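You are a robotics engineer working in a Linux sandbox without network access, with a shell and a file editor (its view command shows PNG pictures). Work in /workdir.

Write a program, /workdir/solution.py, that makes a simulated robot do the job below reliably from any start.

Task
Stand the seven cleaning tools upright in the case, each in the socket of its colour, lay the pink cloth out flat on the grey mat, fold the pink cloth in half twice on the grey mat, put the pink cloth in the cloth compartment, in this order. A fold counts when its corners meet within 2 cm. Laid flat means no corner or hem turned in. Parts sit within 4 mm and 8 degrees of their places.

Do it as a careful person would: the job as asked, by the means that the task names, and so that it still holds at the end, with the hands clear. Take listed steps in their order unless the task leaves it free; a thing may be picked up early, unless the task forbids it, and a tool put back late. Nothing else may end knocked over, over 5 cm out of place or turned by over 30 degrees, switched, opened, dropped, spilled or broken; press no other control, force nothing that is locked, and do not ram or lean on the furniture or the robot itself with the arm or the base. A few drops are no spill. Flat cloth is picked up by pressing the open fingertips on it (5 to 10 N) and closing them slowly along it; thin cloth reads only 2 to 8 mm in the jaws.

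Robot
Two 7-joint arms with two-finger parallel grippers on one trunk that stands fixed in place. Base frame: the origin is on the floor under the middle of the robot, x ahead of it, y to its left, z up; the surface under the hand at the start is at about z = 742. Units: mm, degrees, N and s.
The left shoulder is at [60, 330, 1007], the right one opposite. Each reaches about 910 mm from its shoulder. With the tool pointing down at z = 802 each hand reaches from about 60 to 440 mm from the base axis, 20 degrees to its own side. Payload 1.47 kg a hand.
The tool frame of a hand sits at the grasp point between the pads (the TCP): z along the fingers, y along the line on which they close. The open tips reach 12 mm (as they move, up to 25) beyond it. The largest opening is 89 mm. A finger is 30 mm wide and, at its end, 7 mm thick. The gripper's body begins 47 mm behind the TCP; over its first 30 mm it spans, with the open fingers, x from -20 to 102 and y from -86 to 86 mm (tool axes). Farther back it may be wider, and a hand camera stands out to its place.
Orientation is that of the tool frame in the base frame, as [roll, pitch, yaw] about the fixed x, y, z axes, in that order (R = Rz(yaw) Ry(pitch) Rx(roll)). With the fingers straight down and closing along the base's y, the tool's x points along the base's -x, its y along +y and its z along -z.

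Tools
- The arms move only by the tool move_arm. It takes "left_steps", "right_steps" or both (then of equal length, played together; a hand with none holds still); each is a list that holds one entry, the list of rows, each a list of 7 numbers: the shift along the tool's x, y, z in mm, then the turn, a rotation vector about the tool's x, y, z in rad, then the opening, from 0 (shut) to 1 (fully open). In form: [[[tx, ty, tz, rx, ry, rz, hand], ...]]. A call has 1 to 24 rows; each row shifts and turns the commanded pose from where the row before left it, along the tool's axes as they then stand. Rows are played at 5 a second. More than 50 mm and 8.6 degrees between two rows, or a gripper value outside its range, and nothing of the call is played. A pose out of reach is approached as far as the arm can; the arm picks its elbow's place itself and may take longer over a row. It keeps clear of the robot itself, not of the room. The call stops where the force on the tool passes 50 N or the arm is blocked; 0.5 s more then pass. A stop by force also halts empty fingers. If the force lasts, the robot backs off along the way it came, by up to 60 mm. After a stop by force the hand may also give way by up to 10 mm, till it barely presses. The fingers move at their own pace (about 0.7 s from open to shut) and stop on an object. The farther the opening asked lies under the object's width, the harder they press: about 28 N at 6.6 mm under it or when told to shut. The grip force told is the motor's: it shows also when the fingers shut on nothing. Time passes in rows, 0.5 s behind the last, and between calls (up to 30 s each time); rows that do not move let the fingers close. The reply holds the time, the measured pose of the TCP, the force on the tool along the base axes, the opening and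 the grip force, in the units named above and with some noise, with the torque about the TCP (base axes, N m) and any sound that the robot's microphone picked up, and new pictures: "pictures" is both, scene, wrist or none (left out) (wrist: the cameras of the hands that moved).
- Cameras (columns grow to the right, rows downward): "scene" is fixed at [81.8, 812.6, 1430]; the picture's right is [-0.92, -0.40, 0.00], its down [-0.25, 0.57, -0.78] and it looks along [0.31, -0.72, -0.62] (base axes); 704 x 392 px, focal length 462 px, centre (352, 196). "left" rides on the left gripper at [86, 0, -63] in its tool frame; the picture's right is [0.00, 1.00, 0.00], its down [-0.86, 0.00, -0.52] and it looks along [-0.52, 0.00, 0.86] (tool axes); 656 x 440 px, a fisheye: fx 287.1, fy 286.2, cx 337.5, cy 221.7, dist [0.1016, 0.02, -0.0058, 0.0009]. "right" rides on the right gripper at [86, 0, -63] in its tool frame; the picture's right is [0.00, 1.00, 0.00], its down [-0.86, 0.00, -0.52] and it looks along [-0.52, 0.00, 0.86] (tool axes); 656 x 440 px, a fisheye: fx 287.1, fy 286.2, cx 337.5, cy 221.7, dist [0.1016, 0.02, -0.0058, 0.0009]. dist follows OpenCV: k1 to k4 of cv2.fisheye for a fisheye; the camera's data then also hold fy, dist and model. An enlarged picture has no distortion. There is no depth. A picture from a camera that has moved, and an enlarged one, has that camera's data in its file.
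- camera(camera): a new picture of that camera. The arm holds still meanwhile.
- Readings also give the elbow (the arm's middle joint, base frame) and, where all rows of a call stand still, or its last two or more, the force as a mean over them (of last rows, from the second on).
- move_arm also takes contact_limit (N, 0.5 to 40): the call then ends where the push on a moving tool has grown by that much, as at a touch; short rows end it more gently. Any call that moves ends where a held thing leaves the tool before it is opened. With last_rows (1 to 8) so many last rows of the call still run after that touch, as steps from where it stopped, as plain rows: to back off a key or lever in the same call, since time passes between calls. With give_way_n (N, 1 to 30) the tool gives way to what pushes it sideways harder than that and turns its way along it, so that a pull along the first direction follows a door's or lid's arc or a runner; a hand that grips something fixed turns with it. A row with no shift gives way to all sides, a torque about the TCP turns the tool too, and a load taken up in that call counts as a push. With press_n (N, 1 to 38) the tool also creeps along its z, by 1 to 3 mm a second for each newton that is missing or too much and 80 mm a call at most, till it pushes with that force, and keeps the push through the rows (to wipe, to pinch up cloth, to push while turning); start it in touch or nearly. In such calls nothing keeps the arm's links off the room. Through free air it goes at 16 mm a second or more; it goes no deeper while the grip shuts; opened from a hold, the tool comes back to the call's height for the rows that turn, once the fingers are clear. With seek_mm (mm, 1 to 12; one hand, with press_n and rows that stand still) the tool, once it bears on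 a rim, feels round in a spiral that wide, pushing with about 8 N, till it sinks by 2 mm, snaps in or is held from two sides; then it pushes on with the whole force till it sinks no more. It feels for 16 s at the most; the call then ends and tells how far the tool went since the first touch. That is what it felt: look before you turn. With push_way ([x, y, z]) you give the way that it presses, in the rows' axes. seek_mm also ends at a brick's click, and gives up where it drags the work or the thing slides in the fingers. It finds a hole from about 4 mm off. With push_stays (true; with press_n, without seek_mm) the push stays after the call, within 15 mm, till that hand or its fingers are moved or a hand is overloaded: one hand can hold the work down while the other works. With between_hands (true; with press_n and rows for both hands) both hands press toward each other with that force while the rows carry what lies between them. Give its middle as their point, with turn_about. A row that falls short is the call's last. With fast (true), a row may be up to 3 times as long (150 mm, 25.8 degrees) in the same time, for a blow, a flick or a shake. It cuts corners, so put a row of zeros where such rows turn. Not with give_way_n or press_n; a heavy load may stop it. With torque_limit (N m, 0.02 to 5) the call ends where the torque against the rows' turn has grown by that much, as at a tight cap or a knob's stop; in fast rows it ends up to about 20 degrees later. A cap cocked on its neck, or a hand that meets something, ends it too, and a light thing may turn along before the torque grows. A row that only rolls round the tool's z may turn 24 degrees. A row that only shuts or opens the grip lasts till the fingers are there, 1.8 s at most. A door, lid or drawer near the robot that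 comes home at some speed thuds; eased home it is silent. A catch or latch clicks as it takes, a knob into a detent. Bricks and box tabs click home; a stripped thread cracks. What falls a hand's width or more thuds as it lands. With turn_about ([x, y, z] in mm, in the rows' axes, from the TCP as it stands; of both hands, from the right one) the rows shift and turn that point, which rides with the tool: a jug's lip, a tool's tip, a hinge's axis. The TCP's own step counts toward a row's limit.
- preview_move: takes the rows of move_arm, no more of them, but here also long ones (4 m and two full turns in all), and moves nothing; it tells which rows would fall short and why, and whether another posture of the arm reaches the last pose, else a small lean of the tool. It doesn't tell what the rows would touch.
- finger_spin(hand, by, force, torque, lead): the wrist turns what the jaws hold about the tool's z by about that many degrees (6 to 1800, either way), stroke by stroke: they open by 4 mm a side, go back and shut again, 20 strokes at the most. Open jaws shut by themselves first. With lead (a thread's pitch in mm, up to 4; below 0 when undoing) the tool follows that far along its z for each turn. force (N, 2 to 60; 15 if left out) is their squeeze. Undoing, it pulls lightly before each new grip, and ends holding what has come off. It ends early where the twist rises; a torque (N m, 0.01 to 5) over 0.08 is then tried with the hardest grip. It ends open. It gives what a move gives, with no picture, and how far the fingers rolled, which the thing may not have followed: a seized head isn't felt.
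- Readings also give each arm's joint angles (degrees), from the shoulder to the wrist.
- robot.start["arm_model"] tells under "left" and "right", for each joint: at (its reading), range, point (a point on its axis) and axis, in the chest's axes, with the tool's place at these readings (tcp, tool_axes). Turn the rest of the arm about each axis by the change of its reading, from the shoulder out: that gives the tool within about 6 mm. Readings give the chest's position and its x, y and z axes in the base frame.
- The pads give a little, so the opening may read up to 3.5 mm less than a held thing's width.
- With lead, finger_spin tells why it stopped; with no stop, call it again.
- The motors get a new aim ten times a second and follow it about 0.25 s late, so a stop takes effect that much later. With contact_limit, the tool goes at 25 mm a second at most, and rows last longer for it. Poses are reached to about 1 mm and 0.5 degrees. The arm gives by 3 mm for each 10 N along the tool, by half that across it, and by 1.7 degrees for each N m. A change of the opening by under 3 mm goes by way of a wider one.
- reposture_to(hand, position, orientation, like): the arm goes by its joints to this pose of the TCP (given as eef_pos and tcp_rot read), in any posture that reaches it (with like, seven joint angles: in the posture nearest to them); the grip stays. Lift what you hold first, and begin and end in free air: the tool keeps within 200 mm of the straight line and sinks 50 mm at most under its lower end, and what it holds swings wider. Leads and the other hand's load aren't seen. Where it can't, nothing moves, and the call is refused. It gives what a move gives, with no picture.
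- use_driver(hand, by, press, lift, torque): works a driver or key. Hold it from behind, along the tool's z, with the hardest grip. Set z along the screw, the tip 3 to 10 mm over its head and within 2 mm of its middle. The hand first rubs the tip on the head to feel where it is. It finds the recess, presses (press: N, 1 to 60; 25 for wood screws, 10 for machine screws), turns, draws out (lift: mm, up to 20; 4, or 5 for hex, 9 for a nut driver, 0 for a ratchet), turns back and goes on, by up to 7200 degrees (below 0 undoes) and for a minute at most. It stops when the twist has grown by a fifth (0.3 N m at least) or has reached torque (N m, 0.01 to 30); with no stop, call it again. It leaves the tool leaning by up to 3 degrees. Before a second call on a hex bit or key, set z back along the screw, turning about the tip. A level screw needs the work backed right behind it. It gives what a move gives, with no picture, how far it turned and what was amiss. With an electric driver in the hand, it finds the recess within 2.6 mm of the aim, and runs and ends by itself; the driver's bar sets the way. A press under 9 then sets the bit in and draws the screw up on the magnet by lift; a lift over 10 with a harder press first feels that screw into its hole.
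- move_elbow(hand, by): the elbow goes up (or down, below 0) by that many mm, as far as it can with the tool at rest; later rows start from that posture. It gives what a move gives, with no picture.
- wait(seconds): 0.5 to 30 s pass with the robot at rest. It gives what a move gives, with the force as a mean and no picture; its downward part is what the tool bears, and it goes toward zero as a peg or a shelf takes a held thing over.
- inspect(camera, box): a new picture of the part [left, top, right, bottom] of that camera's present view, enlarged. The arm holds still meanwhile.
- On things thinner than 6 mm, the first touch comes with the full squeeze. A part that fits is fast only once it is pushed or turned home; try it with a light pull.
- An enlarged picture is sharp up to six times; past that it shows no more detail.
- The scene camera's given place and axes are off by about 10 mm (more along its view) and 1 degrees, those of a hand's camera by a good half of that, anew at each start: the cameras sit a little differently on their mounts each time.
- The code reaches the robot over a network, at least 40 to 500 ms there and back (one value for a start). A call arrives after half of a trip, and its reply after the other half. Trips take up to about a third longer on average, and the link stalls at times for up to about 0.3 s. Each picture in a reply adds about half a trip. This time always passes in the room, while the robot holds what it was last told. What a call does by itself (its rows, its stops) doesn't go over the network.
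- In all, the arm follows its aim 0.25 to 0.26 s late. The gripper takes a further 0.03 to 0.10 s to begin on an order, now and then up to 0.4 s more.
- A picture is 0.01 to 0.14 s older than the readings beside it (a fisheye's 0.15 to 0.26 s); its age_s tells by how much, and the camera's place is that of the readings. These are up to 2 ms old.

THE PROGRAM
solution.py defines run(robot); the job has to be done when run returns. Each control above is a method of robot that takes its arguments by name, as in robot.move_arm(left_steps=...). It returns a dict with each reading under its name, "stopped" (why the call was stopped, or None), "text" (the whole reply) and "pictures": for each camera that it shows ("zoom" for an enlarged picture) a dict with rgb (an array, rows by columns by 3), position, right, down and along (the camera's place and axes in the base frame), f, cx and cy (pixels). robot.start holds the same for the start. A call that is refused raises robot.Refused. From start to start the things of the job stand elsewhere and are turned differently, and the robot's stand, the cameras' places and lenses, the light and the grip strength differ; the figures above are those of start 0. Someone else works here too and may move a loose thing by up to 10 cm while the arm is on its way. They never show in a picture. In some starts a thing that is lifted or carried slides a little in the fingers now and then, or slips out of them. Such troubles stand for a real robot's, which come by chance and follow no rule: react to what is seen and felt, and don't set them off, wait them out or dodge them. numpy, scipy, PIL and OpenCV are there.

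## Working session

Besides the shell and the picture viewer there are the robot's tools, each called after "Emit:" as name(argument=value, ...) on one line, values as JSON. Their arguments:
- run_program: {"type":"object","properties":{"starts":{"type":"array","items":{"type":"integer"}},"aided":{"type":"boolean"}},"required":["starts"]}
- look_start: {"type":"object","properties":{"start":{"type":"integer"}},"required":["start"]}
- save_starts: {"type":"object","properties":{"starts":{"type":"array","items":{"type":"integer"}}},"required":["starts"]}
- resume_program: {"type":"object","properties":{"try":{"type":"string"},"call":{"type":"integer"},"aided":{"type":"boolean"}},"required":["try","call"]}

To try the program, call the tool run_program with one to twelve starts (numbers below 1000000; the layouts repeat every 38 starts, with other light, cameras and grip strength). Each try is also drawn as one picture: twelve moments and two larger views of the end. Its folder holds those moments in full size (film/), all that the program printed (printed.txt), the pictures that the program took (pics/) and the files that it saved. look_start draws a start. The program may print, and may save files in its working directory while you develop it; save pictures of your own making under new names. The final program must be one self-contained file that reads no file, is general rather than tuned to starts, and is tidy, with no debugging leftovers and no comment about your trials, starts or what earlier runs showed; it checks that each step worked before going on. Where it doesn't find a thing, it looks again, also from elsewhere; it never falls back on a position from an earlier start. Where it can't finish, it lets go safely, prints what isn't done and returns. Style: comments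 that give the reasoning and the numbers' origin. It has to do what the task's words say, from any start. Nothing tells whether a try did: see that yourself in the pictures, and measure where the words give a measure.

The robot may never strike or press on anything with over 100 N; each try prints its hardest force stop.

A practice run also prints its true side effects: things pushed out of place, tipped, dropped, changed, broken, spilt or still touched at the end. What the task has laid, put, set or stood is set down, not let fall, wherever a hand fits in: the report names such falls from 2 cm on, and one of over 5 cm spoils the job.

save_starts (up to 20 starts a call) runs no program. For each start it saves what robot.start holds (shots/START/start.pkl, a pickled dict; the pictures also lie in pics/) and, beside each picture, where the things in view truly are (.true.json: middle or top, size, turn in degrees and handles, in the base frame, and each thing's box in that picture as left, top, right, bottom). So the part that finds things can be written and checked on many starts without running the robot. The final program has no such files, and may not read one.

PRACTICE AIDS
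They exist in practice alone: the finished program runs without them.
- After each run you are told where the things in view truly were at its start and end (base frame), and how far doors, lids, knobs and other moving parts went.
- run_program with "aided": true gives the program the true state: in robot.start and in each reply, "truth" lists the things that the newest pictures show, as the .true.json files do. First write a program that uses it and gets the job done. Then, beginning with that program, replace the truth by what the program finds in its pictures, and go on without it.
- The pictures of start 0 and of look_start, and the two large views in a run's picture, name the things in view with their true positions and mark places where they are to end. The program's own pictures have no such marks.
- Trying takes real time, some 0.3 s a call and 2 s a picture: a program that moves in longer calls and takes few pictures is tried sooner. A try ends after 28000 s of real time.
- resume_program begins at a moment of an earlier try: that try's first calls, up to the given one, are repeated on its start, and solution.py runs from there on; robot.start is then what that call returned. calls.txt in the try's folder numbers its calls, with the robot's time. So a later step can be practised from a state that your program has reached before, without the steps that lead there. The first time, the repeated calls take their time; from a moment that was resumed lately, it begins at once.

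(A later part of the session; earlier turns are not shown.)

```bash
cd /workdir; cat src/55_handling.py; cat src/70_run.py
```

```text
# ------------------------------------------------------------------------------------------
# Pinching cloth up, carrying it and laying it down
# ------------------------------------------------------------------------------------------
PINCH_GAP = 45.0    # from a narrower start, the pleat is too low to be held
FOLD_GAP = 58.0     # a taller pleat comes more evenly from both sides
HOVER = 55.0
PRESS, DRAW, TOUCH = 8.0, 5.0, 3.0      # N, to pinch the cloth, to slide it and to feel the ground
THINNEST = 0.7      # the fingers read under 0.3 mm on nothing and over 1 mm on cloth


def together(poses, rise=0.0, **options):
    """One leg of a move for several hands; a hand whose pose is None stays where it is."""
    return {hand: hand.to(pose and pose + rise * UP, **options)[hand] for hand, pose in poses.items()}


def within_reach(poses):
    """These poses, each leaning as much more or less as its arm needs."""
    return {hand: hand.raised(pose, 0) for hand, pose in poses.items()}


def shortfall(poses):
    """By how many degrees in all the hands would miss the leans of these poses."""
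    return sum(length(pose.lean - poses[hand].lean) for hand, pose in within_reach(poses).items())


def arm_clearance(poses, gap):
    """The room between the two hands and arms (55 mm in radius, elbows up) at these poses."""
    shapes = []
    for hand, pose in poses.items():
        back = pose.to_local(hand.shoulder)
        wrist = pose.to_base(at_height(WRIST_ASIDE * unit(back[:2]), -WRIST_BACK))
        span, out = length(wrist - hand.shoulder), unit(wrist - hand.shoulder)
        along = (UPPER_ARM ** 2 - FOREARM ** 2 + span ** 2) / (2 * span)
        elbow = hand.shoulder + along * out + np.sqrt(max(UPPER_ARM ** 2 - along ** 2, 0)) * unit(UP - out[2] * out)
        links = np.r_[np.linspace(pose.to_base(-WRIST_BACK * UP), wrist, 4), np.linspace(wrist, elbow, 14)]
        shapes.append([(pose.to_base(hand_points(hand, gap)[::3]), 0), (links, 55)])
    return min((cKDTree(a).query(b)[0].min() - radius_a - radius_b for arms in itertools.combinations(shapes, 2)
                for (a, radius_a), (b, radius_b) in itertools.product(*arms)), default=np.inf)


def crowding(poses, gap=0.0):
    """A cost: 0 where the arms have ample room between them, and infinite where they have none."""
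    room = arm_clearance(poses, gap)
    return max(40 - room, 0) / 10 if room > 15 else np.inf


def pleat_poses(edge, tilts):
    """(cost, pose) for the ways to pinch a pleat into an edge, closing along it. Tilted inward,
    the fingers stand on their outer corners, just within the edge; otherwise on the inner ones."""
    for (rank, tilt), side in itertools.product(enumerate(tilts), (1, -1)):
        corner, inside = (-15, 6) if tilt > 0 else (15, 26 + tilt / 3)
        yield rank, Pose.putting(np.array([side * corner, 0, finger_reach(PINCH_GAP)]),
                                 at_height(edge.to_base((inside, 0)), MAT_Z),
                                 edge.turn + 90 - 90 * side, tilt * toward(edge.turn))


@dataclass(frozen=True)
class Hold:
    """The hands' poses on the cloth, with a frame between them whose x points to where the
    cloth is to trail from them, and the share of a path's lean that there is room for."""
    frame: Frame
    poses: dict
    leaning: float = 1.0

    def moved(self, frame):
        """The same hold in another frame, which it gets to by the shorter turn."""
        frame = Frame(frame.middle, wrap(frame.turn, self.frame.turn))
        return Hold(frame, {hand: pose.moved_with(self.frame, frame) for hand, pose in self.poses.items()}, self.leaning)

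    def ideal(self, frame, back=0.0, height=0.0, lean=0.0):
        """The poses when the hold is back short of another frame and that much higher, with
        the fingers leaning toward the trailing cloth."""
        poses, turning = {}, swing(self.leaning * lean * toward(frame.turn)).as_matrix()
        for hand, pose in self.moved(frame).poses.items():
            tip, axes = pose.to_base(TIP) + at_height(back * toward(frame.turn), height), turning @ pose.axes
            poses[hand] = Pose.with_axes(tip - axes @ TIP, axes, pose.yaw)
            # One hand alone can turn the other way round instead.
            if len(self.poses) > 1 and abs(pose.yaw - hand.heading(tip)) > WRIST_TURN:
                raise Setback(f"the {hand.name} wrist can't turn that far")
        return poses

    def at(self, *station, **more):
        return within_reach(self.ideal(*station, **more))

    @property
    def present(self):
        """Where the frame of a one-handed hold has been taken to by now."""
        (hand, pose), = self.poses.items()
        start, now = (Frame(each.to_base(TIP)[:2], each.yaw) for each in (pose, hand.pose))
        return Frame(now.to_base(start.to_local(self.frame.middle)), self.frame.turn + now.turn - start.turn)

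    @property
    def width(self):
        return length(np.subtract(*(pose.to_base(TIP)[:2] for pose in self.poses.values())))

    def widened(self, by):
        """The same hold with each hand that much further from the middle."""
        middle = np.mean([pose.to_base(TIP) for pose in self.poses.values()], axis=0)
        return replace(self, poses={hand: pose + by * unit(at_height(pose.to_base(TIP) - middle, 0))
                                    for hand, pose in self.poses.items()})


class Handler:
    """The motions that all work on the cloth is made of."""

    def __init__(self, site):
        self.site, self.rig = site, site.rig

    # -------------------------------------------------------------------------- planning
    def fits(self, poses, gap=0.0):
        """Whether each hand, taken alone, has both reach and room at its pose."""
        return all(hand.reaches(pose) and abs(wrap(pose.yaw - hand.heading(pose.tcp))) <= WRIST_TURN - 14
                   and self.site.clearance((pose + 6 * UP).to_base(hand_points(hand, gap))) >= 5
                   for hand, pose in poses.items())

    def pinches(self, options, gap=FOLD_GAP):
        """(cost, poses) for the combinations of each hand's options that there is room for."""
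        usable = [[(cost, hand, Pose(pose.tcp, wrap(pose.yaw, hand.heading(pose.tcp)), pose.lean)) for cost, pose in choices
                   if self.holding(hand) or self.site.on_table(pose.to_base(TIP), 15) and hand.reaches(pose + 50 * UP)
                   and self.fits({hand: pose}, gap)][:6]
                  for hand, choices in options.items()]
        for combination in itertools.product(*usable):
            poses = {hand: pose for _, hand, pose in combination}
            cost = sum(cost + (wrap(pose.yaw - hand.heading(pose.tcp)) / 170) ** 4 for cost, hand, pose in combination)
            cost += crowding(poses, gap)
            hovering = {hand: pose + (0 if self.holding(hand) else HOVER) * UP for hand, pose in poses.items()}
            if cost < np.inf and arm_clearance(hovering, gap) >= 5:
                yield cost, poses

    def place(self, turn, shape, stations, shift=(0, 0)):
        """The cost and the best frame with that turn for laying down a shape: on the mat, still
        well within it after a shift, and with each hand's stations in its easy reach. All of
        these are given in that frame."""
        mat, turned = self.site.mat, Frame(np.zeros(2), turn)
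        middles = level_grid(mat.middle, 190, 0, 5).reshape(-1, 1, 3)[..., :2]
        laid, shifted = (mat.to_local(middles + turned.to_base(points)) for points in (shape, np.add(shape, shift)))
        cost = ((np.maximum(np.abs(laid) + 15 - MAT_SIZE / 2, 0) / 4) ** 2
                + (np.maximum(np.abs(shifted) + 35 - MAT_SIZE / 2, 0) / 25) ** 2).sum(axis=(1, 2))
        cost += length(shifted.mean(axis=1)) / 300
        for hand, points in stations.items():
            distance = length(middles + turned.to_base(points) - hand.shoulder[:2])
            cost += ((np.maximum(distance - 660, 0) / 50) ** 2 + (np.maximum(310 - distance, 0) / 25) ** 2).sum(axis=1)
        return cost.min(), Frame(middles[np.argmin(cost), 0], turn)

    def choose(self, plans, path, purpose):
        """Hold and goal of the best (cost, hold, goal), counting the room along the path too."""
        least, best = np.inf, None
        plans = [(cost + 4 * (1 - leaning), replace(hold, leaning=leaning), goal)
                 for cost, hold, goal in plans for leaning in (1, 0.6, 0.2)]
        for cost, hold, goal in sorted(plans, key=lambda plan: plan[0]):
            if cost >= least:
                break
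            with suppress(Setback):
                stations = [hold.at(goal, *station) for station in (path[0], *path[-2:])]
                cost += max(map(crowding, stations)) if all(map(self.fits, stations)) else np.inf
                if cost < least:
                    least, best = cost, (hold, goal)
        if best is None:
            raise NoRoom(f"there is no room to {purpose}")
        return best

    # -------------------------------------------------------------------------- moving
    def holding(self, hand):
        return hand.asked_gap < 1 and hand.gap > THINNEST

    def check_hold(self, hands):
        if not all(self.holding(hand) for hand in hands):
            raise Slipped("the cloth is not between the fingers")

    def hover(self, hold, outline, gap=PINCH_GAP):
        """Brings the open hands over their places and makes sure that the cloth is still there."""
        hands = [hand for hand in self.rig.hands if hand in hold.poses and not self.holding(hand)]
        for hand in self.rig.hands:
            if hand not in hold.poses and not self.holding(hand):
                self.rig.rest(hand)
        # The hand that is over the mat goes first, and each comes in from its own side.
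        for hand in sorted(hands, key=lambda hand: length(hand.tip[:2] - outline.middle)):
            self.site.travel(hand, hold.widened(15).at(hold.frame, height=HOVER + 15)[hand], gap)
        self.rig.settle()
        if len(hands) == len(hold.poses) and not outline.still_in(hands[-1].look()):
            raise Setback("the cloth is no longer where it was")
        return {hand: hold.poses[hand] for hand in hands}

    def press(self, poses, force):
        self.rig.move(together(poses, 30, stride=20), together(poses, 15, stride=15))
        self.rig.move(together(poses, 5, stride=10))
        self.rig.move(together(dict.fromkeys(poses), rows=8), press_n=force)

    def pinch(self, poses):
        """Presses, closes the fingers slowly and lifts a little."""
        rig = self.rig
        self.press(poses, PRESS)
        for _ in range(6):
            # Cloth that buckles away between the closing fingers is reported as lost.
            with suppress(Slipped):
                rig.move(together(dict.fromkeys(poses), gap=0, rows=10), together(dict.fromkeys(poses), rows=2), press_n=PRESS)
                break
            for hand in poses:
                hand.asked_gap = hand.gap
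        closed = {hand: hand.pose for hand in poses}
        rig.move(together(closed, 10, stride=5), together(closed, 30, stride=15))
        self.check_hold(poses)

    def hoist(self, hold, goal, back, height, over):
        """Lifts the cloth till it hangs, moving over it by that much so as not to drag it, and
        takes it to where laying it down begins."""
        start, end = hold.frame.to_base((over, 0)), goal.to_base((back, 0))
        frames = [Frame(start + share * (end - start), hold.frame.turn + share * (goal.turn - hold.frame.turn))
                  for share in np.linspace(0, 1, 6 if len(hold.poses) > 1 else 2)]
        self.rig.move(together(hold.at(hold.frame, over / 2, height / 2), stride=25),
                      *(together(hold.at(frame, 0, height), stride=25) for frame in frames))
        self.check_hold(hold.poses)

    def stretch(self, hold, goal, back, height):
        """Moves the hands apart till the cloth between them is taut, and eases it a little."""
        if not self.rig.move(together(hold.widened(45).at(goal, back, height), stride=4), contact_limit=2):
            raise Slipped("the cloth did not come taut")
        taut = Hold(goal, {hand: hand.pose for hand in hold.poses})
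        hold = hold.widened((taut.width - hold.width - 4) / 2)
        self.rig.move(together(hold.at(goal, back, height)))
        return hold

    def lay(self, hold, goal, path):
        """Lets the cloth come to rest, then draws it down along the path."""
        rig = self.rig
        rig.move(together(hold.at(goal, *path[0]), stride=25), together(dict.fromkeys(hold.poses), rows=3))
        rig.move(*(together(hold.at(goal, *station), stride=np.clip(before[1] / 8, 10, 25))
                   for before, station in zip(path, path[1:])))
        self.check_hold(hold.poses)

    def release(self, hands):
        """Opens the fingers a little and rises. Leaning fingers first draw out sideways, or the
        lower one would lift the cloth again."""
        poses, drawn = {hand: hand.pose + 6 * UP for hand in hands}, {}
        for hand, pose in poses.items():
            across = unit(at_height(pose.axes[:, 1], 0))
            drawn[hand] = hand.raised(pose + -75 * (pose.axes[:, 2] @ across) * across, 4)
        self.rig.move(together(poses, gap=20, rows=3), together(drawn, stride=10))
        self.rig.move(together({hand: hand.raised(pose, 80) for hand, pose in drawn.items()}, stride=25))

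    def draw(self, hands, frame, ahead, apart):
        """Draws the cloth that trails from the frame along under the pressing fingers, which
        also move apart, and takes the hands off it."""
        def present():
            return Hold(frame, {hand: hand.pose for hand in hands})

        self.rig.move(together(present().widened(apart).at(frame, -ahead), stride=6), press_n=DRAW)
        self.rig.move(together(present().at(frame, height=20), stride=10), together(present().at(frame, height=95)))


# ------------------------------------------------------------------------------------------
# The job
# ------------------------------------------------------------------------------------------
PATIENCE = 3000.0       # s; without a setback the job takes a quarter of that


def run(robot):
    troubles = Setback, robot.Refused

    def make_safe(let_go):
        for _ in range(3):
            try:
                return let_go()
            except troubles as trouble:
                print(f"While letting go: {trouble}")

    def persist(step, let_go, tries, until=np.inf):
        """Repeats a step, each time from a new look, till it tells that its work is done."""
        for _ in range(tries):
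            try:
                if step():
                    return True
            except troubles as trouble:
                print(f"Setback: {trouble}")
                make_safe(let_go)
            if site.rig.reply["time_s"] > until:
                break
        return False

    site = Site(Rig(robot))
    packer, folder = Packer(site), Folder(site)
    packed = persist(site.survey, packer.let_go, 3) and persist(packer.step, packer.let_go, 14)
    stowed = packed and persist(folder.step, folder.let_go, 60, robot.start["time_s"] + PATIENCE)
    # The cloth has been carried past the tools, so they get a last look.
    packed = persist(packer.step, packer.let_go, 4) if stowed else packed
    make_safe(packer.let_go)

    undone = [f"stand the {kind.name} in its socket" for kind in KINDS if not (packed or site.packed(kind))]
    if not stowed:
        undone += ["lay the cloth out flat and fold it", "fold it a second time", "put it in its compartment"][len(folder.trails):]
    print("Not done: " + "; ".join(undone) if undone else "The kit is packed.")
```

```bash
cd /workdir; cat src/20_rig.py; cat src/50_clothsee.py
```

```text
# ------------------------------------------------------------------------------------------
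# The robot
# ------------------------------------------------------------------------------------------
OPEN = 89.0
STRIDE = 48.0       # mm and degrees per row, just under the limits of move_arm
SWING = 8.3
ROWS_PER_CALL = 24
TIP = np.array([0.0, 0.0, 25.0])    # between the fingertips of a hand opened by up to 40 mm
# From the arm model: the last bend lies 247 mm behind the TCP and 76 mm off the tool's axis,
# and gets at most 649 mm from the shoulder. Near that end the arm is slow, so less is used.
WRIST_BACK, WRIST_ASIDE, ARM_LENGTH = 247.0, 76.0, 636.0
UPPER_ARM, FOREARM, ARM_FOLDED = 297.0, 352.0, 200.0
NEAREST = 250.0         # the hand meets its own arm when it comes much nearer to the shoulder
WRIST_TURN = 160.0      # the last joint turns 175 degrees either way; the elbow's swing uses some
EASY_POSTURE = (-20, -27, 0, 130, 0, 75, 0)     # elbow up, wrist mid-range


class Hand:
    """One arm with its gripper and camera."""

    def __init__(self, rig, name, side):
        self.rig, self.name, self.side = rig, name, side
        self.shoulder = np.array([60.0, 330.0 * side, 1007.0])
        self.asked_gap = OPEN
        self.mount, self.white = np.zeros(6), np.ones(3)
        view = View(rig.robot.start["pictures"][name], self.mount)
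        self.camera_at = self.pose.to_local(view.position)
        self.camera_axes = view.axes @ self.pose.axes

    def reading(self, name):
        return self.rig.reply[f"{self.name}_{name}"]

    @property
    def gap(self):
        return self.reading("finger_gap")

    @property
    def pose(self):
        tcp = np.array(self.reading("eef_pos"), float)
        axes = Rotation.from_euler("xyz", self.reading("tcp_rot"), degrees=True).as_matrix()
        # The last joint tells how far the wrist is wound up from the arm's own direction.
        wound = self.heading(tcp) + self.side * self.reading("joint angles")[6]
        return Pose.with_axes(tcp, axes, wound)

    @property
    def tip(self):
        return self.pose.to_base(TIP)

    @property
    def wound_up(self):
        """Whether the shoulder has swung round the long way, which leaves it little travel."""
        lift, roll = self.reading("joint angles")[1:3]
        return lift < 0 and abs(roll) > 90

    @property
    def rest_pose(self):
        """High, near and on its own side: out of the other hand's way and view."""
        return Pose(np.array([360.0, 500.0 * self.side, 1030.0]), 25.0 * self.side)

    def heading(self, point):
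        return bearing(point[:2] - self.shoulder[:2])

    def reaches(self, pose, spare=0.0):
        back = pose.to_local(self.shoulder) + WRIST_BACK * UP
        span = np.hypot(back[2], length(back[:2]) - WRIST_ASIDE)
        wound = abs(wrap(pose.yaw - self.heading(pose.tcp)))
        # With the hand in line with the forearm the wrist would have to flip, so keep it bent.
        # The raised elbow makes the forearm up to 62 degrees steeper than the arm as a whole.
        bend = (np.degrees(np.arctan2(length(back[:2]) - WRIST_ASIDE, -back[2]))
                - np.interp(span, [200, 400, 600, 650], [62, 55, 28, 10]))
        clear = length((pose.to_base(-120 * UP) - self.shoulder)[:2]) >= NEAREST
        return ARM_FOLDED <= span <= ARM_LENGTH - spare and wound <= WRIST_TURN and bend >= 12 and clear

    def to(self, pose=None, gap=None, stride=STRIDE, rows=1):
        """One leg of a move. Those of the two hands are played together when joined by |."""
        return {self: (pose, gap, stride, rows)}

    def tip_pose(self, point, yaw, lean=(0.0, 0.0)):
        """The fingertips at point, with a lean as near to this one as the arm allows."""
        for extra in sorted(range(-45, 91, 3), key=abs):
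            pose = Pose.putting(TIP, point, yaw, lean + extra * toward(self.heading(point)))
            if self.reaches(pose):
                return pose
        raise Setback(f"the {self.name} hand can't reach {np.round(point)}")

    def raised(self, pose, by):
        """That pose higher up, leaning out further if the arm needs it."""
        return self.tip_pose(pose.to_base(TIP) + by * UP, pose.yaw, pose.lean)

    def view_pose(self, target, distance, slant=0.0, twist=0.0, above=14.0, aside=0.0):
        """A pose whose camera sees target from that distance, from slant degrees off the
        vertical on the shoulder's side (or as near to that as the arm gets) and aside to the right.
        The target shows above the picture's middle, since the fingers fill the lower part."""
        heading = self.heading(target)
        sight = np.array([0, -np.sin(np.radians(above)), np.cos(np.radians(above))]) @ self.camera_axes
        upright = Pose(target, heading + twist).axes @ sight
        own_lean = np.degrees(np.arccos(-upright[2])) * unit(upright[:2])
        for further, angle in itertools.product((0, 50, 100, 150, 200),
                                                sorted(range(-36, 57, 4), key=lambda a: abs(a - slant))):
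            pose = Pose.putting(self.camera_at + (distance + further) * sight, target, heading + twist,
                                angle * toward(heading) + aside * toward(heading + 90) - own_lean)
            if self.reaches(pose, spare=10):
                return pose
        raise Setback(f"the {self.name} hand can't get a view of {np.round(target)}")

    def look(self):
        return View(self.rig.robot.camera(camera=self.name)["pictures"][self.name], self.mount, self.white)

    def look_closely(self, points):
        """An enlarged picture that takes in these points, as far as they are in view."""
        pose = self.pose
        right, down, along = self.camera_axes @ pose.axes.T
        whole = View(dict(self.rig.robot.start["pictures"][self.name], right=right, down=down,
                          along=along, position=pose.to_base(self.camera_at)), self.mount)
        return View(self.rig.enlarge(self.name, whole, points), self.mount, self.white)


class Rig:
    """Turns poses into the robot's rows and keeps its latest readings."""

    def __init__(self, robot):
        self.robot = robot
        self.reply = robot.start
        self.left, self.right = self.hands = Hand(self, "left", 1), Hand(self, "right", -1)

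    def other(self, hand):
        return self.right if hand is self.left else self.left

    def enlarge(self, camera, whole, points):
        """A picture of the part of a camera's whole view that these points are in."""
        pixels = whole.project(points).reshape(-1, 2)
        low = np.clip(pixels.min(axis=0) - 4, 0, whole.size - 40)
        high = np.clip(pixels.max(axis=0) + 4, low + 39, whole.size - 1)
        return self.robot.inspect(camera=camera, box=[int(v) for v in (*low, *high)])["pictures"]["zoom"]

    def look_from_afar(self, points):
        """The scene camera is not calibrated, so its pictures only serve to compare with each other."""
        whole = View(self.robot.start["pictures"]["scene"], np.zeros(6))
        return View(self.enlarge("scene", whole, points), np.zeros(6))

    def _rows(self, legs):
        """Rows for each hand that takes part, and the pose that each row ends in."""
        hands = [hand for hand in self.hands if any(hand in leg for leg in legs)]
        states = {hand: [np.r_[hand.pose.tcp, hand.pose.yaw, hand.pose.lean, hand.asked_gap]]
                  for hand in hands}
        for leg in legs:
            ends = {hand: states[hand][-1].copy() for hand in hands}
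            count = 1
            for hand, (pose, gap, stride, rows) in leg.items():
                if pose is not None:
                    ends[hand][:6] = *pose.tcp, wrap(pose.yaw, hand.heading(pose.tcp)), *pose.lean
                if gap is not None:
                    ends[hand][6] = gap
                change = ends[hand] - states[hand][-1]
                count = max(count, rows, length(change[:3]) / stride,
                            (abs(change[3]) + length(change[4:6])) / SWING)
            for hand in hands:
                states[hand] += list(np.linspace(states[hand][-1], ends[hand], int(np.ceil(count)) + 1)[1:])
        rows, poses = {}, {}
        for hand in hands:
            path = [Pose(state[:3], state[3], state[4:6]) for state in states[hand]]
            rows[hand] = [np.r_[a.to_local(b.tcp), Rotation.from_matrix(a.axes.T @ b.axes).as_rotvec(),
                                np.clip(state[6] / OPEN, 0, 1)].round(6).tolist()
                          for a, b, state in zip(path, path[1:], states[hand][1:])]
            poses[hand] = path[1:]
        return rows, poses

    def _raise_elbows(self, legs):
        """Move by move an elbow sags outward. Reaching out from there would wind the shoulder
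        up to its stop, so the elbow is raised before a long move."""
        for hand in self.hands:
            goals = [leg[hand][0] for leg in legs if hand in leg and leg[hand][0]]
            lift, roll = np.radians(hand.reading("joint angles")[1:3])
            sag = np.degrees(np.arcsin(abs(np.sin(lift) * np.sin(roll))))
            if sag > 20 and not hand.wound_up and any(length(goal.tcp - hand.pose.tcp) > 100 for goal in goals):
                self.reply = self.robot.move_elbow(hand=hand.name, by=200)

    def move(self, *legs, **options):
        """Plays the legs. Returns whether a touch (contact_limit) ended them early; any other
        early end is a Setback."""
        if not options:
            self._raise_elbows(legs)
        rows, poses = self._rows(legs)
        count = len(next(iter(rows.values())))
        # Rows go on from the commanded pose, which a loaded arm misses by up to 1 mm per N.
        leeway = {hand: 15 + length(np.array(hand.reading("force"))) for hand in rows}
        for first in range(0, count, ROWS_PER_CALL):
            last = min(first + ROWS_PER_CALL, count)
            steps = {f"{hand.name}_steps": [rows[hand][first:last]] for hand in rows}
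            self.reply = self.robot.move_arm(**steps, **options)
            stopped = self.reply["stopped"]
            if stopped and ("as much as was asked" in stopped or "seek_mm" in options):
                return True
            if stopped:
                raise (Slipped if "left the tool" in stopped else Setback)(stopped)
            for hand in rows:
                # A row out of reach ends a call without a stop. Pressing moves the hand too.
                if "press_n" not in options and length(hand.pose.tcp - poses[hand][last - 1].tcp) > leeway[hand]:
                    raise FellShort(f"the {hand.name} arm fell short")
                hand.asked_gap = rows[hand][last - 1][6] * OPEN
        return False

    def settle(self):
        """The arm lags by 0.25 s and a picture is as old again, so wait before measuring."""
        self.reply = self.robot.wait(seconds=0.5)

    def untwist(self, hand, pose, posture=EASY_POSTURE):
        """Goes to a pose in free air, with the joints as near to that posture as they can be."""
        angles = Rotation.from_matrix(pose.axes).as_euler("xyz", degrees=True)
        self.reply = self.robot.reposture_to(hand=hand.name, position=pose.tcp.tolist(),
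                                             orientation=angles.tolist(), like=list(posture))

    def rest(self, hand):
        """Takes an empty hand up and aside, and undoes any twist that its arm has gathered."""
        pose = hand.rest_pose
        if hand.pose.tcp[2] < 940:
            with suppress(FellShort):       # the other arm may be overhead
                self.move(hand.to(hand.raised(hand.pose, 950 - hand.pose.tcp[2])))
        twist = np.abs(np.subtract(hand.reading("joint angles"), EASY_POSTURE))[[0, 2, 4, 6]]
        if np.any(twist > [120, 90, 70, 130]):
            self.untwist(hand, pose)
        if length(hand.pose.tcp - pose.tcp) > 20 or hand.asked_gap < OPEN - 1:
            self.move(hand.to(pose, OPEN))


# ------------------------------------------------------------------------------------------
# Seeing the cloth
# ------------------------------------------------------------------------------------------
OUTLINE_PITCH = 0.5
# A pinch leaves a crease. From this far off a corner on, the cloth's weight flattens it again;
# nearer, the corner would stay turned up.
OFF_CORNER = 46.0


def pinkness(view):
    """Above 0 on the cloth. Red exceeds green there by a fifth of their sum or more, in light
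    and in shade; unlike on the red and the purple tool, blue lies between the two."""
    red, green, blue = cv2.split(cv2.GaussianBlur(view.rgb, (0, 0), 0.7))
    excess = red - green
    return np.minimum.reduce([excess - 0.13 * (red + green) - 3,
                              4 * (blue - green - 0.06 * excess), 2 * (red - blue) + 0.3 * excess])


@dataclass
class Corner:
    """A sharp, jutting point of the cloth's outline."""
    along: float            # how far round the outline it is
    at: np.ndarray
    sides: np.ndarray       # unit vectors away from the point, forward and back along the outline
    runs: np.ndarray        # how far the outline keeps about straight along each of them
    blunt: float            # how far the outline stays behind the point where the sides meet
    height: float

    @property
    def angle(self):
        return np.degrees(np.arccos(np.clip(self.sides[0] @ self.sides[1], -1, 1)))

    @property
    def promise(self):
        """From 0 to 1: how much this looks like one of the cloth's own corners, lying free.
        Those are sharp and square with straight hems, where a fold is rounded and raised."""
        return (np.exp(-((self.angle - 88) / 25) ** 2 - (self.blunt / 1.6) ** 2 - (self.height / 8) ** 2)
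                * np.sqrt(np.prod(np.clip(self.runs / 45, 0, 1))))


class Outline:
    """The cloth's outline, anticlockwise, as it falls on the level z that the cloth lies on."""

    def __init__(self, points, z=MAT_Z):
        self.points, self.z = points, z
        self.heights = np.zeros(len(points))
        self.share = cv2.contourArea(points.astype(np.float32)) / CLOTH_SIZE ** 2
        self.middle = (points.min(axis=0) + points.max(axis=0)) / 2

    @classmethod
    def seen(cls, view, middle, half, z=MAT_Z):
        """The outline of the largest pink patch within half of middle, or None."""
        pitch = max(OUTLINE_PITCH, half / 600)
        grid = level_grid(middle, half, z, pitch)
        pink = view.resample(pinkness(view), grid) > 0
        contours, _ = cv2.findContours(pink.astype(np.uint8), cv2.RETR_EXTERNAL, cv2.CHAIN_APPROX_NONE)
        contour = max(contours, key=cv2.contourArea, default=None)
        if contour is None or cv2.contourArea(contour) * pitch ** 2 < 0.05 * CLOTH_SIZE ** 2:
            return None
        if cv2.contourArea(contour, oriented=True) < 0:
            contour = contour[::-1]
        points = gaussian_filter1d(grid[contour[:, 0, 1], contour[:, 0, 0], :2], 1.0, axis=0, mode="wrap")
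        way = np.r_[0, np.cumsum(length(np.diff(points, axis=0)))]
        even = np.arange(0, way[-1], OUTLINE_PITCH)
        return cls(np.stack([np.interp(even, way, column) for column in points.T], axis=1), z)

    def grown(self, margin):
        """The outline's points, that much further out, on its level."""
        forward = unit(np.roll(self.points, -6, axis=0) - np.roll(self.points, 6, axis=0))
        return at_height(self.points + margin * forward[:, ::-1] * [1, -1], self.z)

    def measure_heights(self, view, others):
        """Each point of the outline lies somewhere on its ray in the view that it came from:
        no lower than where that ray first runs over pink in all the other views."""
        levels = np.arange(0.0, 41.0, 2.0)
        feet = self.grown(-1.5)
        rays = (view.position - feet) / (view.position[2] - self.z)
        points = feet + levels[:, None, None] * rays
        pink = np.all([(other.sample(pinkness(other), points) > 0) | ~other.shows(points) for other in others], axis=0)
        pink[-1] = True
        self.heights = levels[np.argmax(pink, axis=0)]

    def still_in(self, view):
        """Whether all the pink in a later view can belong to a cloth within this outline."""
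        grid = level_grid(self.middle, 260, self.z, 4.0)
        pink = grid[view.resample(pinkness(view), grid) > 0]
        polygon = self.points[::8].astype(np.float32)
        # A heap is up to 60 mm high, so each ray is followed that far up.
        rays = (view.position - pink) / (view.position[2] - self.z)
        within = [any(cv2.pointPolygonTest(polygon, tuple((foot + height * ray)[:2]), True) > -8
                      for height in (0, 20, 40, 60)) for foot, ray in zip(pink[::7], rays[::7])]
        return len(within) > 10 and np.mean(within) > 0.93

    def _indices(self, along, start, stop):
        steps = (along + np.arange(start, stop, np.sign(stop - start) * OUTLINE_PITCH)) / OUTLINE_PITCH
        return np.rint(steps).astype(int) % len(self.points)

    def _stretch(self, along, start, stop):
        """The outline from start to stop mm beyond a point on it (negative: before it)."""
        return self.points[self._indices(along, start, stop)]

    def corners_at(self, scale):
        """The outline's corners, best first, each judged by the stretch from a half to twice
        that far off on either side."""
        reach = int(scale / OUTLINE_PITCH)
        chords = (np.roll(self.points, -reach, axis=0) - self.points) @ [1, 1j]
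        bend = np.degrees(np.angle(chords * np.roll(chords, reach).conj()))
        corners = []
        for index in np.flatnonzero((bend > 35) & (bend == maximum_filter1d(bend, 2 * reach, mode="wrap"))):
            along, anchors, sides, runs = index * OUTLINE_PITCH, [], [], []
            for way in (1, -1):
                far = self._stretch(along, way * scale / 2, way * 330)
                first, _, last = thirds = far[:reach // 2 * 3].reshape(3, -1, 2).mean(axis=1)
                # A hem may curve gently; it has ended where it has swerved by 30 degrees.
                swerved = unit(far[reach:] - far[:-reach]) @ unit(last - first) < np.cos(np.radians(30))
                anchors.append(thirds.mean(axis=0))
                sides.append(unit(last - first))
                runs.append(scale + OUTLINE_PITCH * np.argmax(np.r_[swerved, True]))
            meet = anchors[0] + sides[0] * np.linalg.lstsq(np.c_[sides[0], -sides[1]], anchors[1] - anchors[0], rcond=None)[0][0]
            corners.append(Corner(along, self.points[index], np.array(sides), np.array(runs),
                                  length(self._stretch(along, -0.8 * scale, 0.8 * scale) - meet).min(),
                                  np.percentile(self.heights[self._indices(along, -14, 14)], 70)))
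        return sorted(corners, key=lambda corner: -corner.promise)

    @cached_property
    def corners(self):
        return self.corners_at(5)

    @cached_property
    def broad_corners(self):
        """Those that are about square as a whole, whatever has become of their tips."""
        return [corner for corner in self.corners_at(24) if 50 < corner.angle < 125]

    def edge(self, along):
        """The frame at a point of the outline whose x points inward, and how unfit the edge is
        there to be pinched: 0 where it is straight and on the ground, 1 where that is doubtful."""
        piece = self._stretch(along, -22, 22)
        frame = Frame(piece[22:-22].mean(axis=0), bearing(piece[-1] - piece[0]) + 90)
        return frame, np.ptp(frame.to_local(piece)[:, 0]) / 10 + self.heights[self._indices(along, -22, 22)].mean() / 12

    def off_corners(self, edge):
        return all(length(corner.at - edge.middle) > OFF_CORNER - 8 for corner in self.corners if corner.promise > 0.4)

    def hems(self):
        """Each pair of corners that a whole, fairly straight hem could join, in the outline's order."""
        for first, second in itertools.permutations(self.corners, 2):
            way = (second.along - first.along) % (len(self.points) * OUTLINE_PITCH)
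            chord = length(second.at - first.at)
            if chord > CLOTH_SIZE - 25 and way < min(chord + 15, CLOTH_SIZE + 25):
                yield first, second

    @cached_property
    def quad(self):
        """The four corners, anticlockwise, in which lines along the sides of a flat or folded
        cloth meet."""
        box = cv2.boxPoints(cv2.minAreaRect(self.points.astype(np.float32)))
        quad = box[np.argsort([bearing(point - box.mean(axis=0)) for point in box])].astype(float)
        for _ in range(2):
            normals, distances = [], []
            for start, end in zip(quad, np.roll(quad, -1, axis=0)):
                side = Frame((start + end) / 2, bearing(end - start))
                along, inward = side.to_local(self.points).T
                near = (np.abs(along) < 0.4 * length(end - start)) & (inward < side.to_local(self.middle)[1] / 2)
                slope, offset = np.polyfit(along[near], inward[near], 1) if near.sum() > 20 else (0, 0)
                normals.append(toward(side.turn + np.degrees(np.arctan(slope)) + 90))
                distances.append(normals[-1] @ side.to_base((0, offset)))
            quad = np.array([np.linalg.solve([normals[k - 1], normals[k]], [distances[k - 1], distances[k]])
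                             for k in range(4)])
        return quad

    @property
    def sides(self):
        """The lengths of the quad's sides; side k runs from its corner k to the next."""
        return length(np.roll(self.quad, -1, axis=0) - self.quad)

    @property
    def missing(self):
        """How far the cloth stays behind each corner of the quad."""
        return cKDTree(self.points).query(self.quad)[0]

    def mid_side(self, k):
        """The frame on the outline half way along a side of the quad, its x pointing across.
        What a hem lacks in length has gone into ridges, which show as kinks in the outline."""
        middles = (self.quad + np.roll(self.quad, -1, axis=0)) / 2
        frame = Frame(middles[k % 4], bearing(middles[(k + 2) % 4] - middles[k % 4]))
        inward, along = frame.to_local(self.points).T
        start, end = along[inward < 25].min(), along[inward < 25].max()
        stations = np.linspace(start + 20, end - 20, 35)
        edge = np.array([inward[np.abs(along - station) < 1].min() for station in stations])
        kinks = np.abs(np.diff(edge) - np.median(np.diff(edge))) ** 3 + 0.01
        lacking = np.clip(CLOTH_SIZE + 5 - (end - start), 0, 16) * (end - start > 1.5 * HALF)
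        shift = lacking / 2 * np.average(np.repeat([-1, 1], 17), weights=kinks)
        return Frame(frame.to_base((edge[13:22].mean(), stations[17] + shift)), frame.turn)

    def side_before(self, turn):
        """The side of the quad from which the cloth extends with about that bearing."""
        return int(np.argmin((self.quad + np.roll(self.quad, -1, axis=0)) @ toward(turn)))
```

```bash
cd /workdir; cat w/sum.sh; cat w/fe.py; cat w/se2.py; cat w/hooks.py; cat w/t29.py; grep -n "CASE_TOP\|COMPARTMENT_SIZE\|CASE_FLOOR\|COMPARTMENT_AT" src/10_base.py src/30_find.py | head -12
```

```text
#!/bin/bash
cd /workdir
for d in runs/$1_*; do echo -n "${d#runs/} "; grep -v '  \. ' $d/log.txt | grep -E '\] (anchor|flat\?|pull|fold |ear|end |flip|stow |left\?|STOWED|PRINT|TIME|Traceback|HOOKFAIL)' | awk '{k=$3; if(k=="flat?") printf "%d ", $4*100; else if (k=="anchor") printf "A%s%s ", substr($4,1,1), $5; else if(k=="pull") printf "p"; else if (k=="end") {if(l!="end") printf "E"} else if (k=="PRINT") {t=$1 $2; $1=$2=$3=""; printf "<%s%s> ", t, substr($0,3,70)} else if (k=="left?"||k=="STOWED") printf "%s%s ",k,$4; else printf "%s ", k; l=k}'; echo; done | sed 's/start//; s/Setback: //g' | cut -c1-700
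python3 w/fe.py $1 | cut -c1-200; python3 w/se2.py $1
import sys,re,glob,numpy as np,itertools
for d in sorted(sum([glob.glob(f'/workdir/runs/{a}_*') for a in sys.argv[1:]],[])):
    out='';on=False
    for l in open(d+'/log.txt'):
        t=l.split('] ',1)[-1].strip()
        if t.startswith('fold ['): on=True; out+='\n'+d.split('/')[-1].replace('start','')+' '+re.search(r'\[[-\d, ]+\]',t[6:]).group().replace(' ','')
        if not on: continue
        if t.startswith('pinched'): out+=' g'+t.split()[2]
        if t.startswith(('ONCE','FOLDED')):
            C=np.array(eval(re.search(r'\[\[.*\]\]',t).group()))
            P=[(a,b) if a[2]>=b[2] else (b,a) for a,b in itertools.combinations(C,2) if np.linalg.norm(a-b)<120]
            if t[0]=='O': out+=' o%s'%t.split()[2]
            elif len(P)<=2: out+=' F1:%s '%t.split()[2]+''.join(str((a-b).tolist()).replace(' ','') for a,b in sorted(P,key=lambda p:-p[0][1]))
            else:
                C=C[np.argsort(C[:,2],kind='stable')]; out+=' F2:%s '%t.split()[2]+str((C[1:]-C[0]).tolist()).replace(' ','')
        if t.startswith('folded?'):
            a=[np.array(x.split(),float) for x in re.findall(r'\[(.*?)\]',t)]; out+=' s%s m%d'%(str(np.sort(a[0]).round().astype(int).tolist()).replace(' ',''),a[1].max())
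        if t.startswith(('stow ','anchor')): on=False
    print(out,end='')
print()
import sys,re,glob,numpy as np
np.set_printoptions(precision=0,suppress=True,linewidth=200)
def rot(P,t):
    t=np.radians(t); return np.c_[P[:,0]*np.cos(t)+P[:,1]*np.sin(t),-P[:,0]*np.sin(t)+P[:,1]*np.cos(t),P[:,2]]
def mx(P): return np.linalg.norm(P[:,None]-P,axis=-1).max()
f=lambda P:' '.join('(%3d,%3d,%2d)'%tuple(np.round(p)) for p in P)
for r in sys.argv[1:]:
  for d in sorted(glob.glob(f'/workdir/runs/{r}*')):
    A=open(d+'/log.txt').read()
    for m in re.finditer(r'\] stow (?:\[-?1\] )?(?:\[[^]]*\] )?(\S+) (\S+) \S+ (\S+) \[np.float64\(([\d.]+)',A):
      try:
        L=A[m.start():]; t0,t1=float(m[1]),float(m[2])
        P=np.array(eval(re.findall(r'truth (\[.*\]\])',A[:m.start()])[-1]),float)
        l=[x for x in L[:L.index('pinched')].split('\n') if "'press_n': 8" in x][-1]
        tcp=np.array(re.search(r'[LR] \[([^]]*)\]',l)[1].split(),float); tcp[2]=742
        H=np.array(eval(re.search(r'hang max \d+ (\[.*\]\])',L)[1]),float)
        S=np.array(eval(re.findall(r'truth (\[.*\]\])',L[:L.index('STOWED')])[-1]),float)
        g=re.search(r'pinched . (\S+)',L)[1]
        o=np.argsort(P[:,2]); P,H,S=rot(P[o]-tcp,t0),H[o],rot(S[o],t1)
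        print(d.split('/')[-1].replace('_start','_').ljust(7),m[4][:3],g,'P%3d'%mx(P),f(P),'|H%3d'%mx(H),H[0,2]-H[1:,2],'|S%3d'%mx(S),f(S[1:]-S[0]))
      except Exception as e: print(d,repr(e))
def keep(v,h,tag='p',**k):
    pickle.dump(dict(pic={k: x for k, x in v.picture.items() if k != 'rgb'}, png=cv2.imencode('.png', v.picture['rgb'])[1], position=v.position, axes=v.axes, white=v.white, tip=h.tip, yaw=h.pose.yaw, truth=ctruth(), **k), open(tag+'%04d.pkl' % _N[0], 'wb')); shot(v,tag)
_LAST=[None]; _HOLD=[None]; _BOOK=[None]
def rel(site,name,goal,hands=None):
    if hands:
        T=np.array([h.tip for h in hands]); sceneshot(site, np.r_[T+[100,100,30],T-[100,100,-30],at_height(T+[100,100,0],742),at_height(T-[100,100,0],742)])
    else: site.rig.robot.camera(camera='scene')
    C=ctruth(); log(name,'max',max(cspread()[0],default=0),np.c_[goal.to_local(C),C[:,2]-742].round().astype(int).tolist(),'top',TRUTH['pink cloth']['top_z']-742)
_pre(Handler,'lay',lambda s,hold,g,path:path==PACKET_PATH and (_HOLD.__setitem__(0,(hold,g)),rel(s.site,'hang',hold.frame,list(hold.poses))))
_hook(Handler,'lay',lambda r,s,hold,g,path:path==FOLD_PATH and rel(s.site,'ONCE',g))
_hook(Folder,'fold_once',lambda r,s,o:rel(s.site,'FOLDED',s.site.mat))
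_hook(Folder,'scoop',lambda r,s,p:(rel(s.site,'scooped %.1f'%s.rig.right.gap,s.site.mat),shot(s.rig.right.look())))
_hook(Folder,'fold_again',lambda r,s,o:rel(s.site,'FOLDED',s.site.mat))
_hook(Folder,'tuck_in',lambda r,s:log('STOWED',r,cspread(),(s.site.case.to_local(ctruth())-COMPARTMENT_AT).round().tolist()))
def tipshot(h): pass
def _limit(s,*a):
    if _SIM[0]>LIMIT: raise TimeoutError
_pre(Folder,'spread',_limit); _pre(Folder,'draw_out',_limit)
LIMIT=9999
_hook(Folder,'pat',lambda r,s,h,fr,*a:a or rel(s.site,'PATTED',s.site.mat))
def _afar(v,rig,pts):
    if pts.ndim==2: return shot(v,'b')
    p=pts.reshape(-1,3); W=View(rig.robot.start['pictures']['scene'],np.zeros(6)); z=View(rig.enlarge('scene',W,level_grid(p.mean(0),120,742,120)),np.zeros(6))
    im=np.ascontiguousarray(z.picture['rgb'][...,::-1]); cv2.polylines(im,[z.project(pts[[0,0,-1,-1],[0,-1,-1,0]]).astype('i4')],True,(0,255,0)); cv2.imwrite('k%04d.png'%_N[0],im)
    h=min(rig.hands,key=lambda h:h.gap); log('TEST',sorted((h.pose.to_local(ctruth())-TIP).round().astype(int).tolist(),key=lambda p:-p[2]))
_hook(Rig,'look_from_afar',_afar)
import sys; sys.path.insert(0,'/workdir/w')
from sol import *
import glob,pickle,re
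def load(f):
    d=pickle.load(open(f,'rb')); v=View(dict(d['pic'],rgb=cv2.imdecode(d['png'],1)),np.zeros(6)); v.position,v.axes=d['position'],d['axes']; return d,v
def mx(P): return np.linalg.norm(P[:,None]-P,axis=-1).max()
if __name__=='__main__':
  T=[]
  for r in sys.argv[2:]:
    for d in sorted(glob.glob(f'/workdir/runs/{r}*')):
        for m in re.finditer(r'\[(\d+) \d+s\] '+sys.argv[1],open(d+'/log.txt').read()):
            D,v=load(d+'/o%04d.pkl'%int(m[1])); C=D['truth']; o=Outline.seen(v,D['middle'],D['half'],D['z'])
            z=C[:,2].min()+3; fr=Frame(C.mean(0)[:2],bearing(C.mean(0)[:2]-o.middle)-90)
            g=level_grid(np.array([0,-18.]),55,z,110/219); g=at_height(fr.to_base(g[...,:2]),z)
            im=v.resample(v.rgb,g); im=np.ascontiguousarray(np.clip(im*230/np.percentile(im[...,0],90),0,255).astype('u1')[...,::-1])
            for c in C:
                p=(fr.to_local(v.on_level(v.project(c),z))+[55,73])*2; cv2.circle(im,tuple(np.rint(p).astype(int).tolist()),2,(0,255,255),-1)
            cv2.putText(im,'%s %d z%d'%(d.split('/')[-1].replace('start',''),mx(C),np.ptp(C[:,2])),(2,14),0,.5,(255,255,255),1); T.append((mx(C),im))
  T=[t[1] for t in sorted(T,key=lambda t:t[0])]; T+=[0*T[0]]*(-len(T)%8)
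  cv2.imwrite('/workdir/w/a.png',np.vstack([np.hstack(T[i:i+8]) for i in range(0,len(T),8)]))
src/10_base.py:27:CASE_TOP = 770.0
src/10_base.py:28:CASE_FLOOR = 746.0
src/10_base.py:29:COMPARTMENT_AT = np.array([55.0, 0.0])     # in the case's axes, x along its length
src/10_base.py:30:COMPARTMENT_SIZE = 180.0
src/30_find.py:22:    grid = level_grid(view.position, 560, CASE_TOP, pitch)
src/30_find.py:44:    return at_height(case.to_base(list(itertools.product((-158, -32), (-100, 100)))), CASE_TOP)
src/30_find.py:64:        return view.sample(image, at_height(points, CASE_TOP))
src/30_find.py:105:        return [View(picture, x[:6]).on_level(pixels, CASE_TOP)[:, :2]
```

```bash
cd /workdir; nproc; ls runs | cut -c1-3 | sort -u | tail -n 20 | tr '\n' ' '
```

```text
2
079 080 081 082 083 084 085 086 087 088 089 090 091 092 093 094 095 096 097 098 
```

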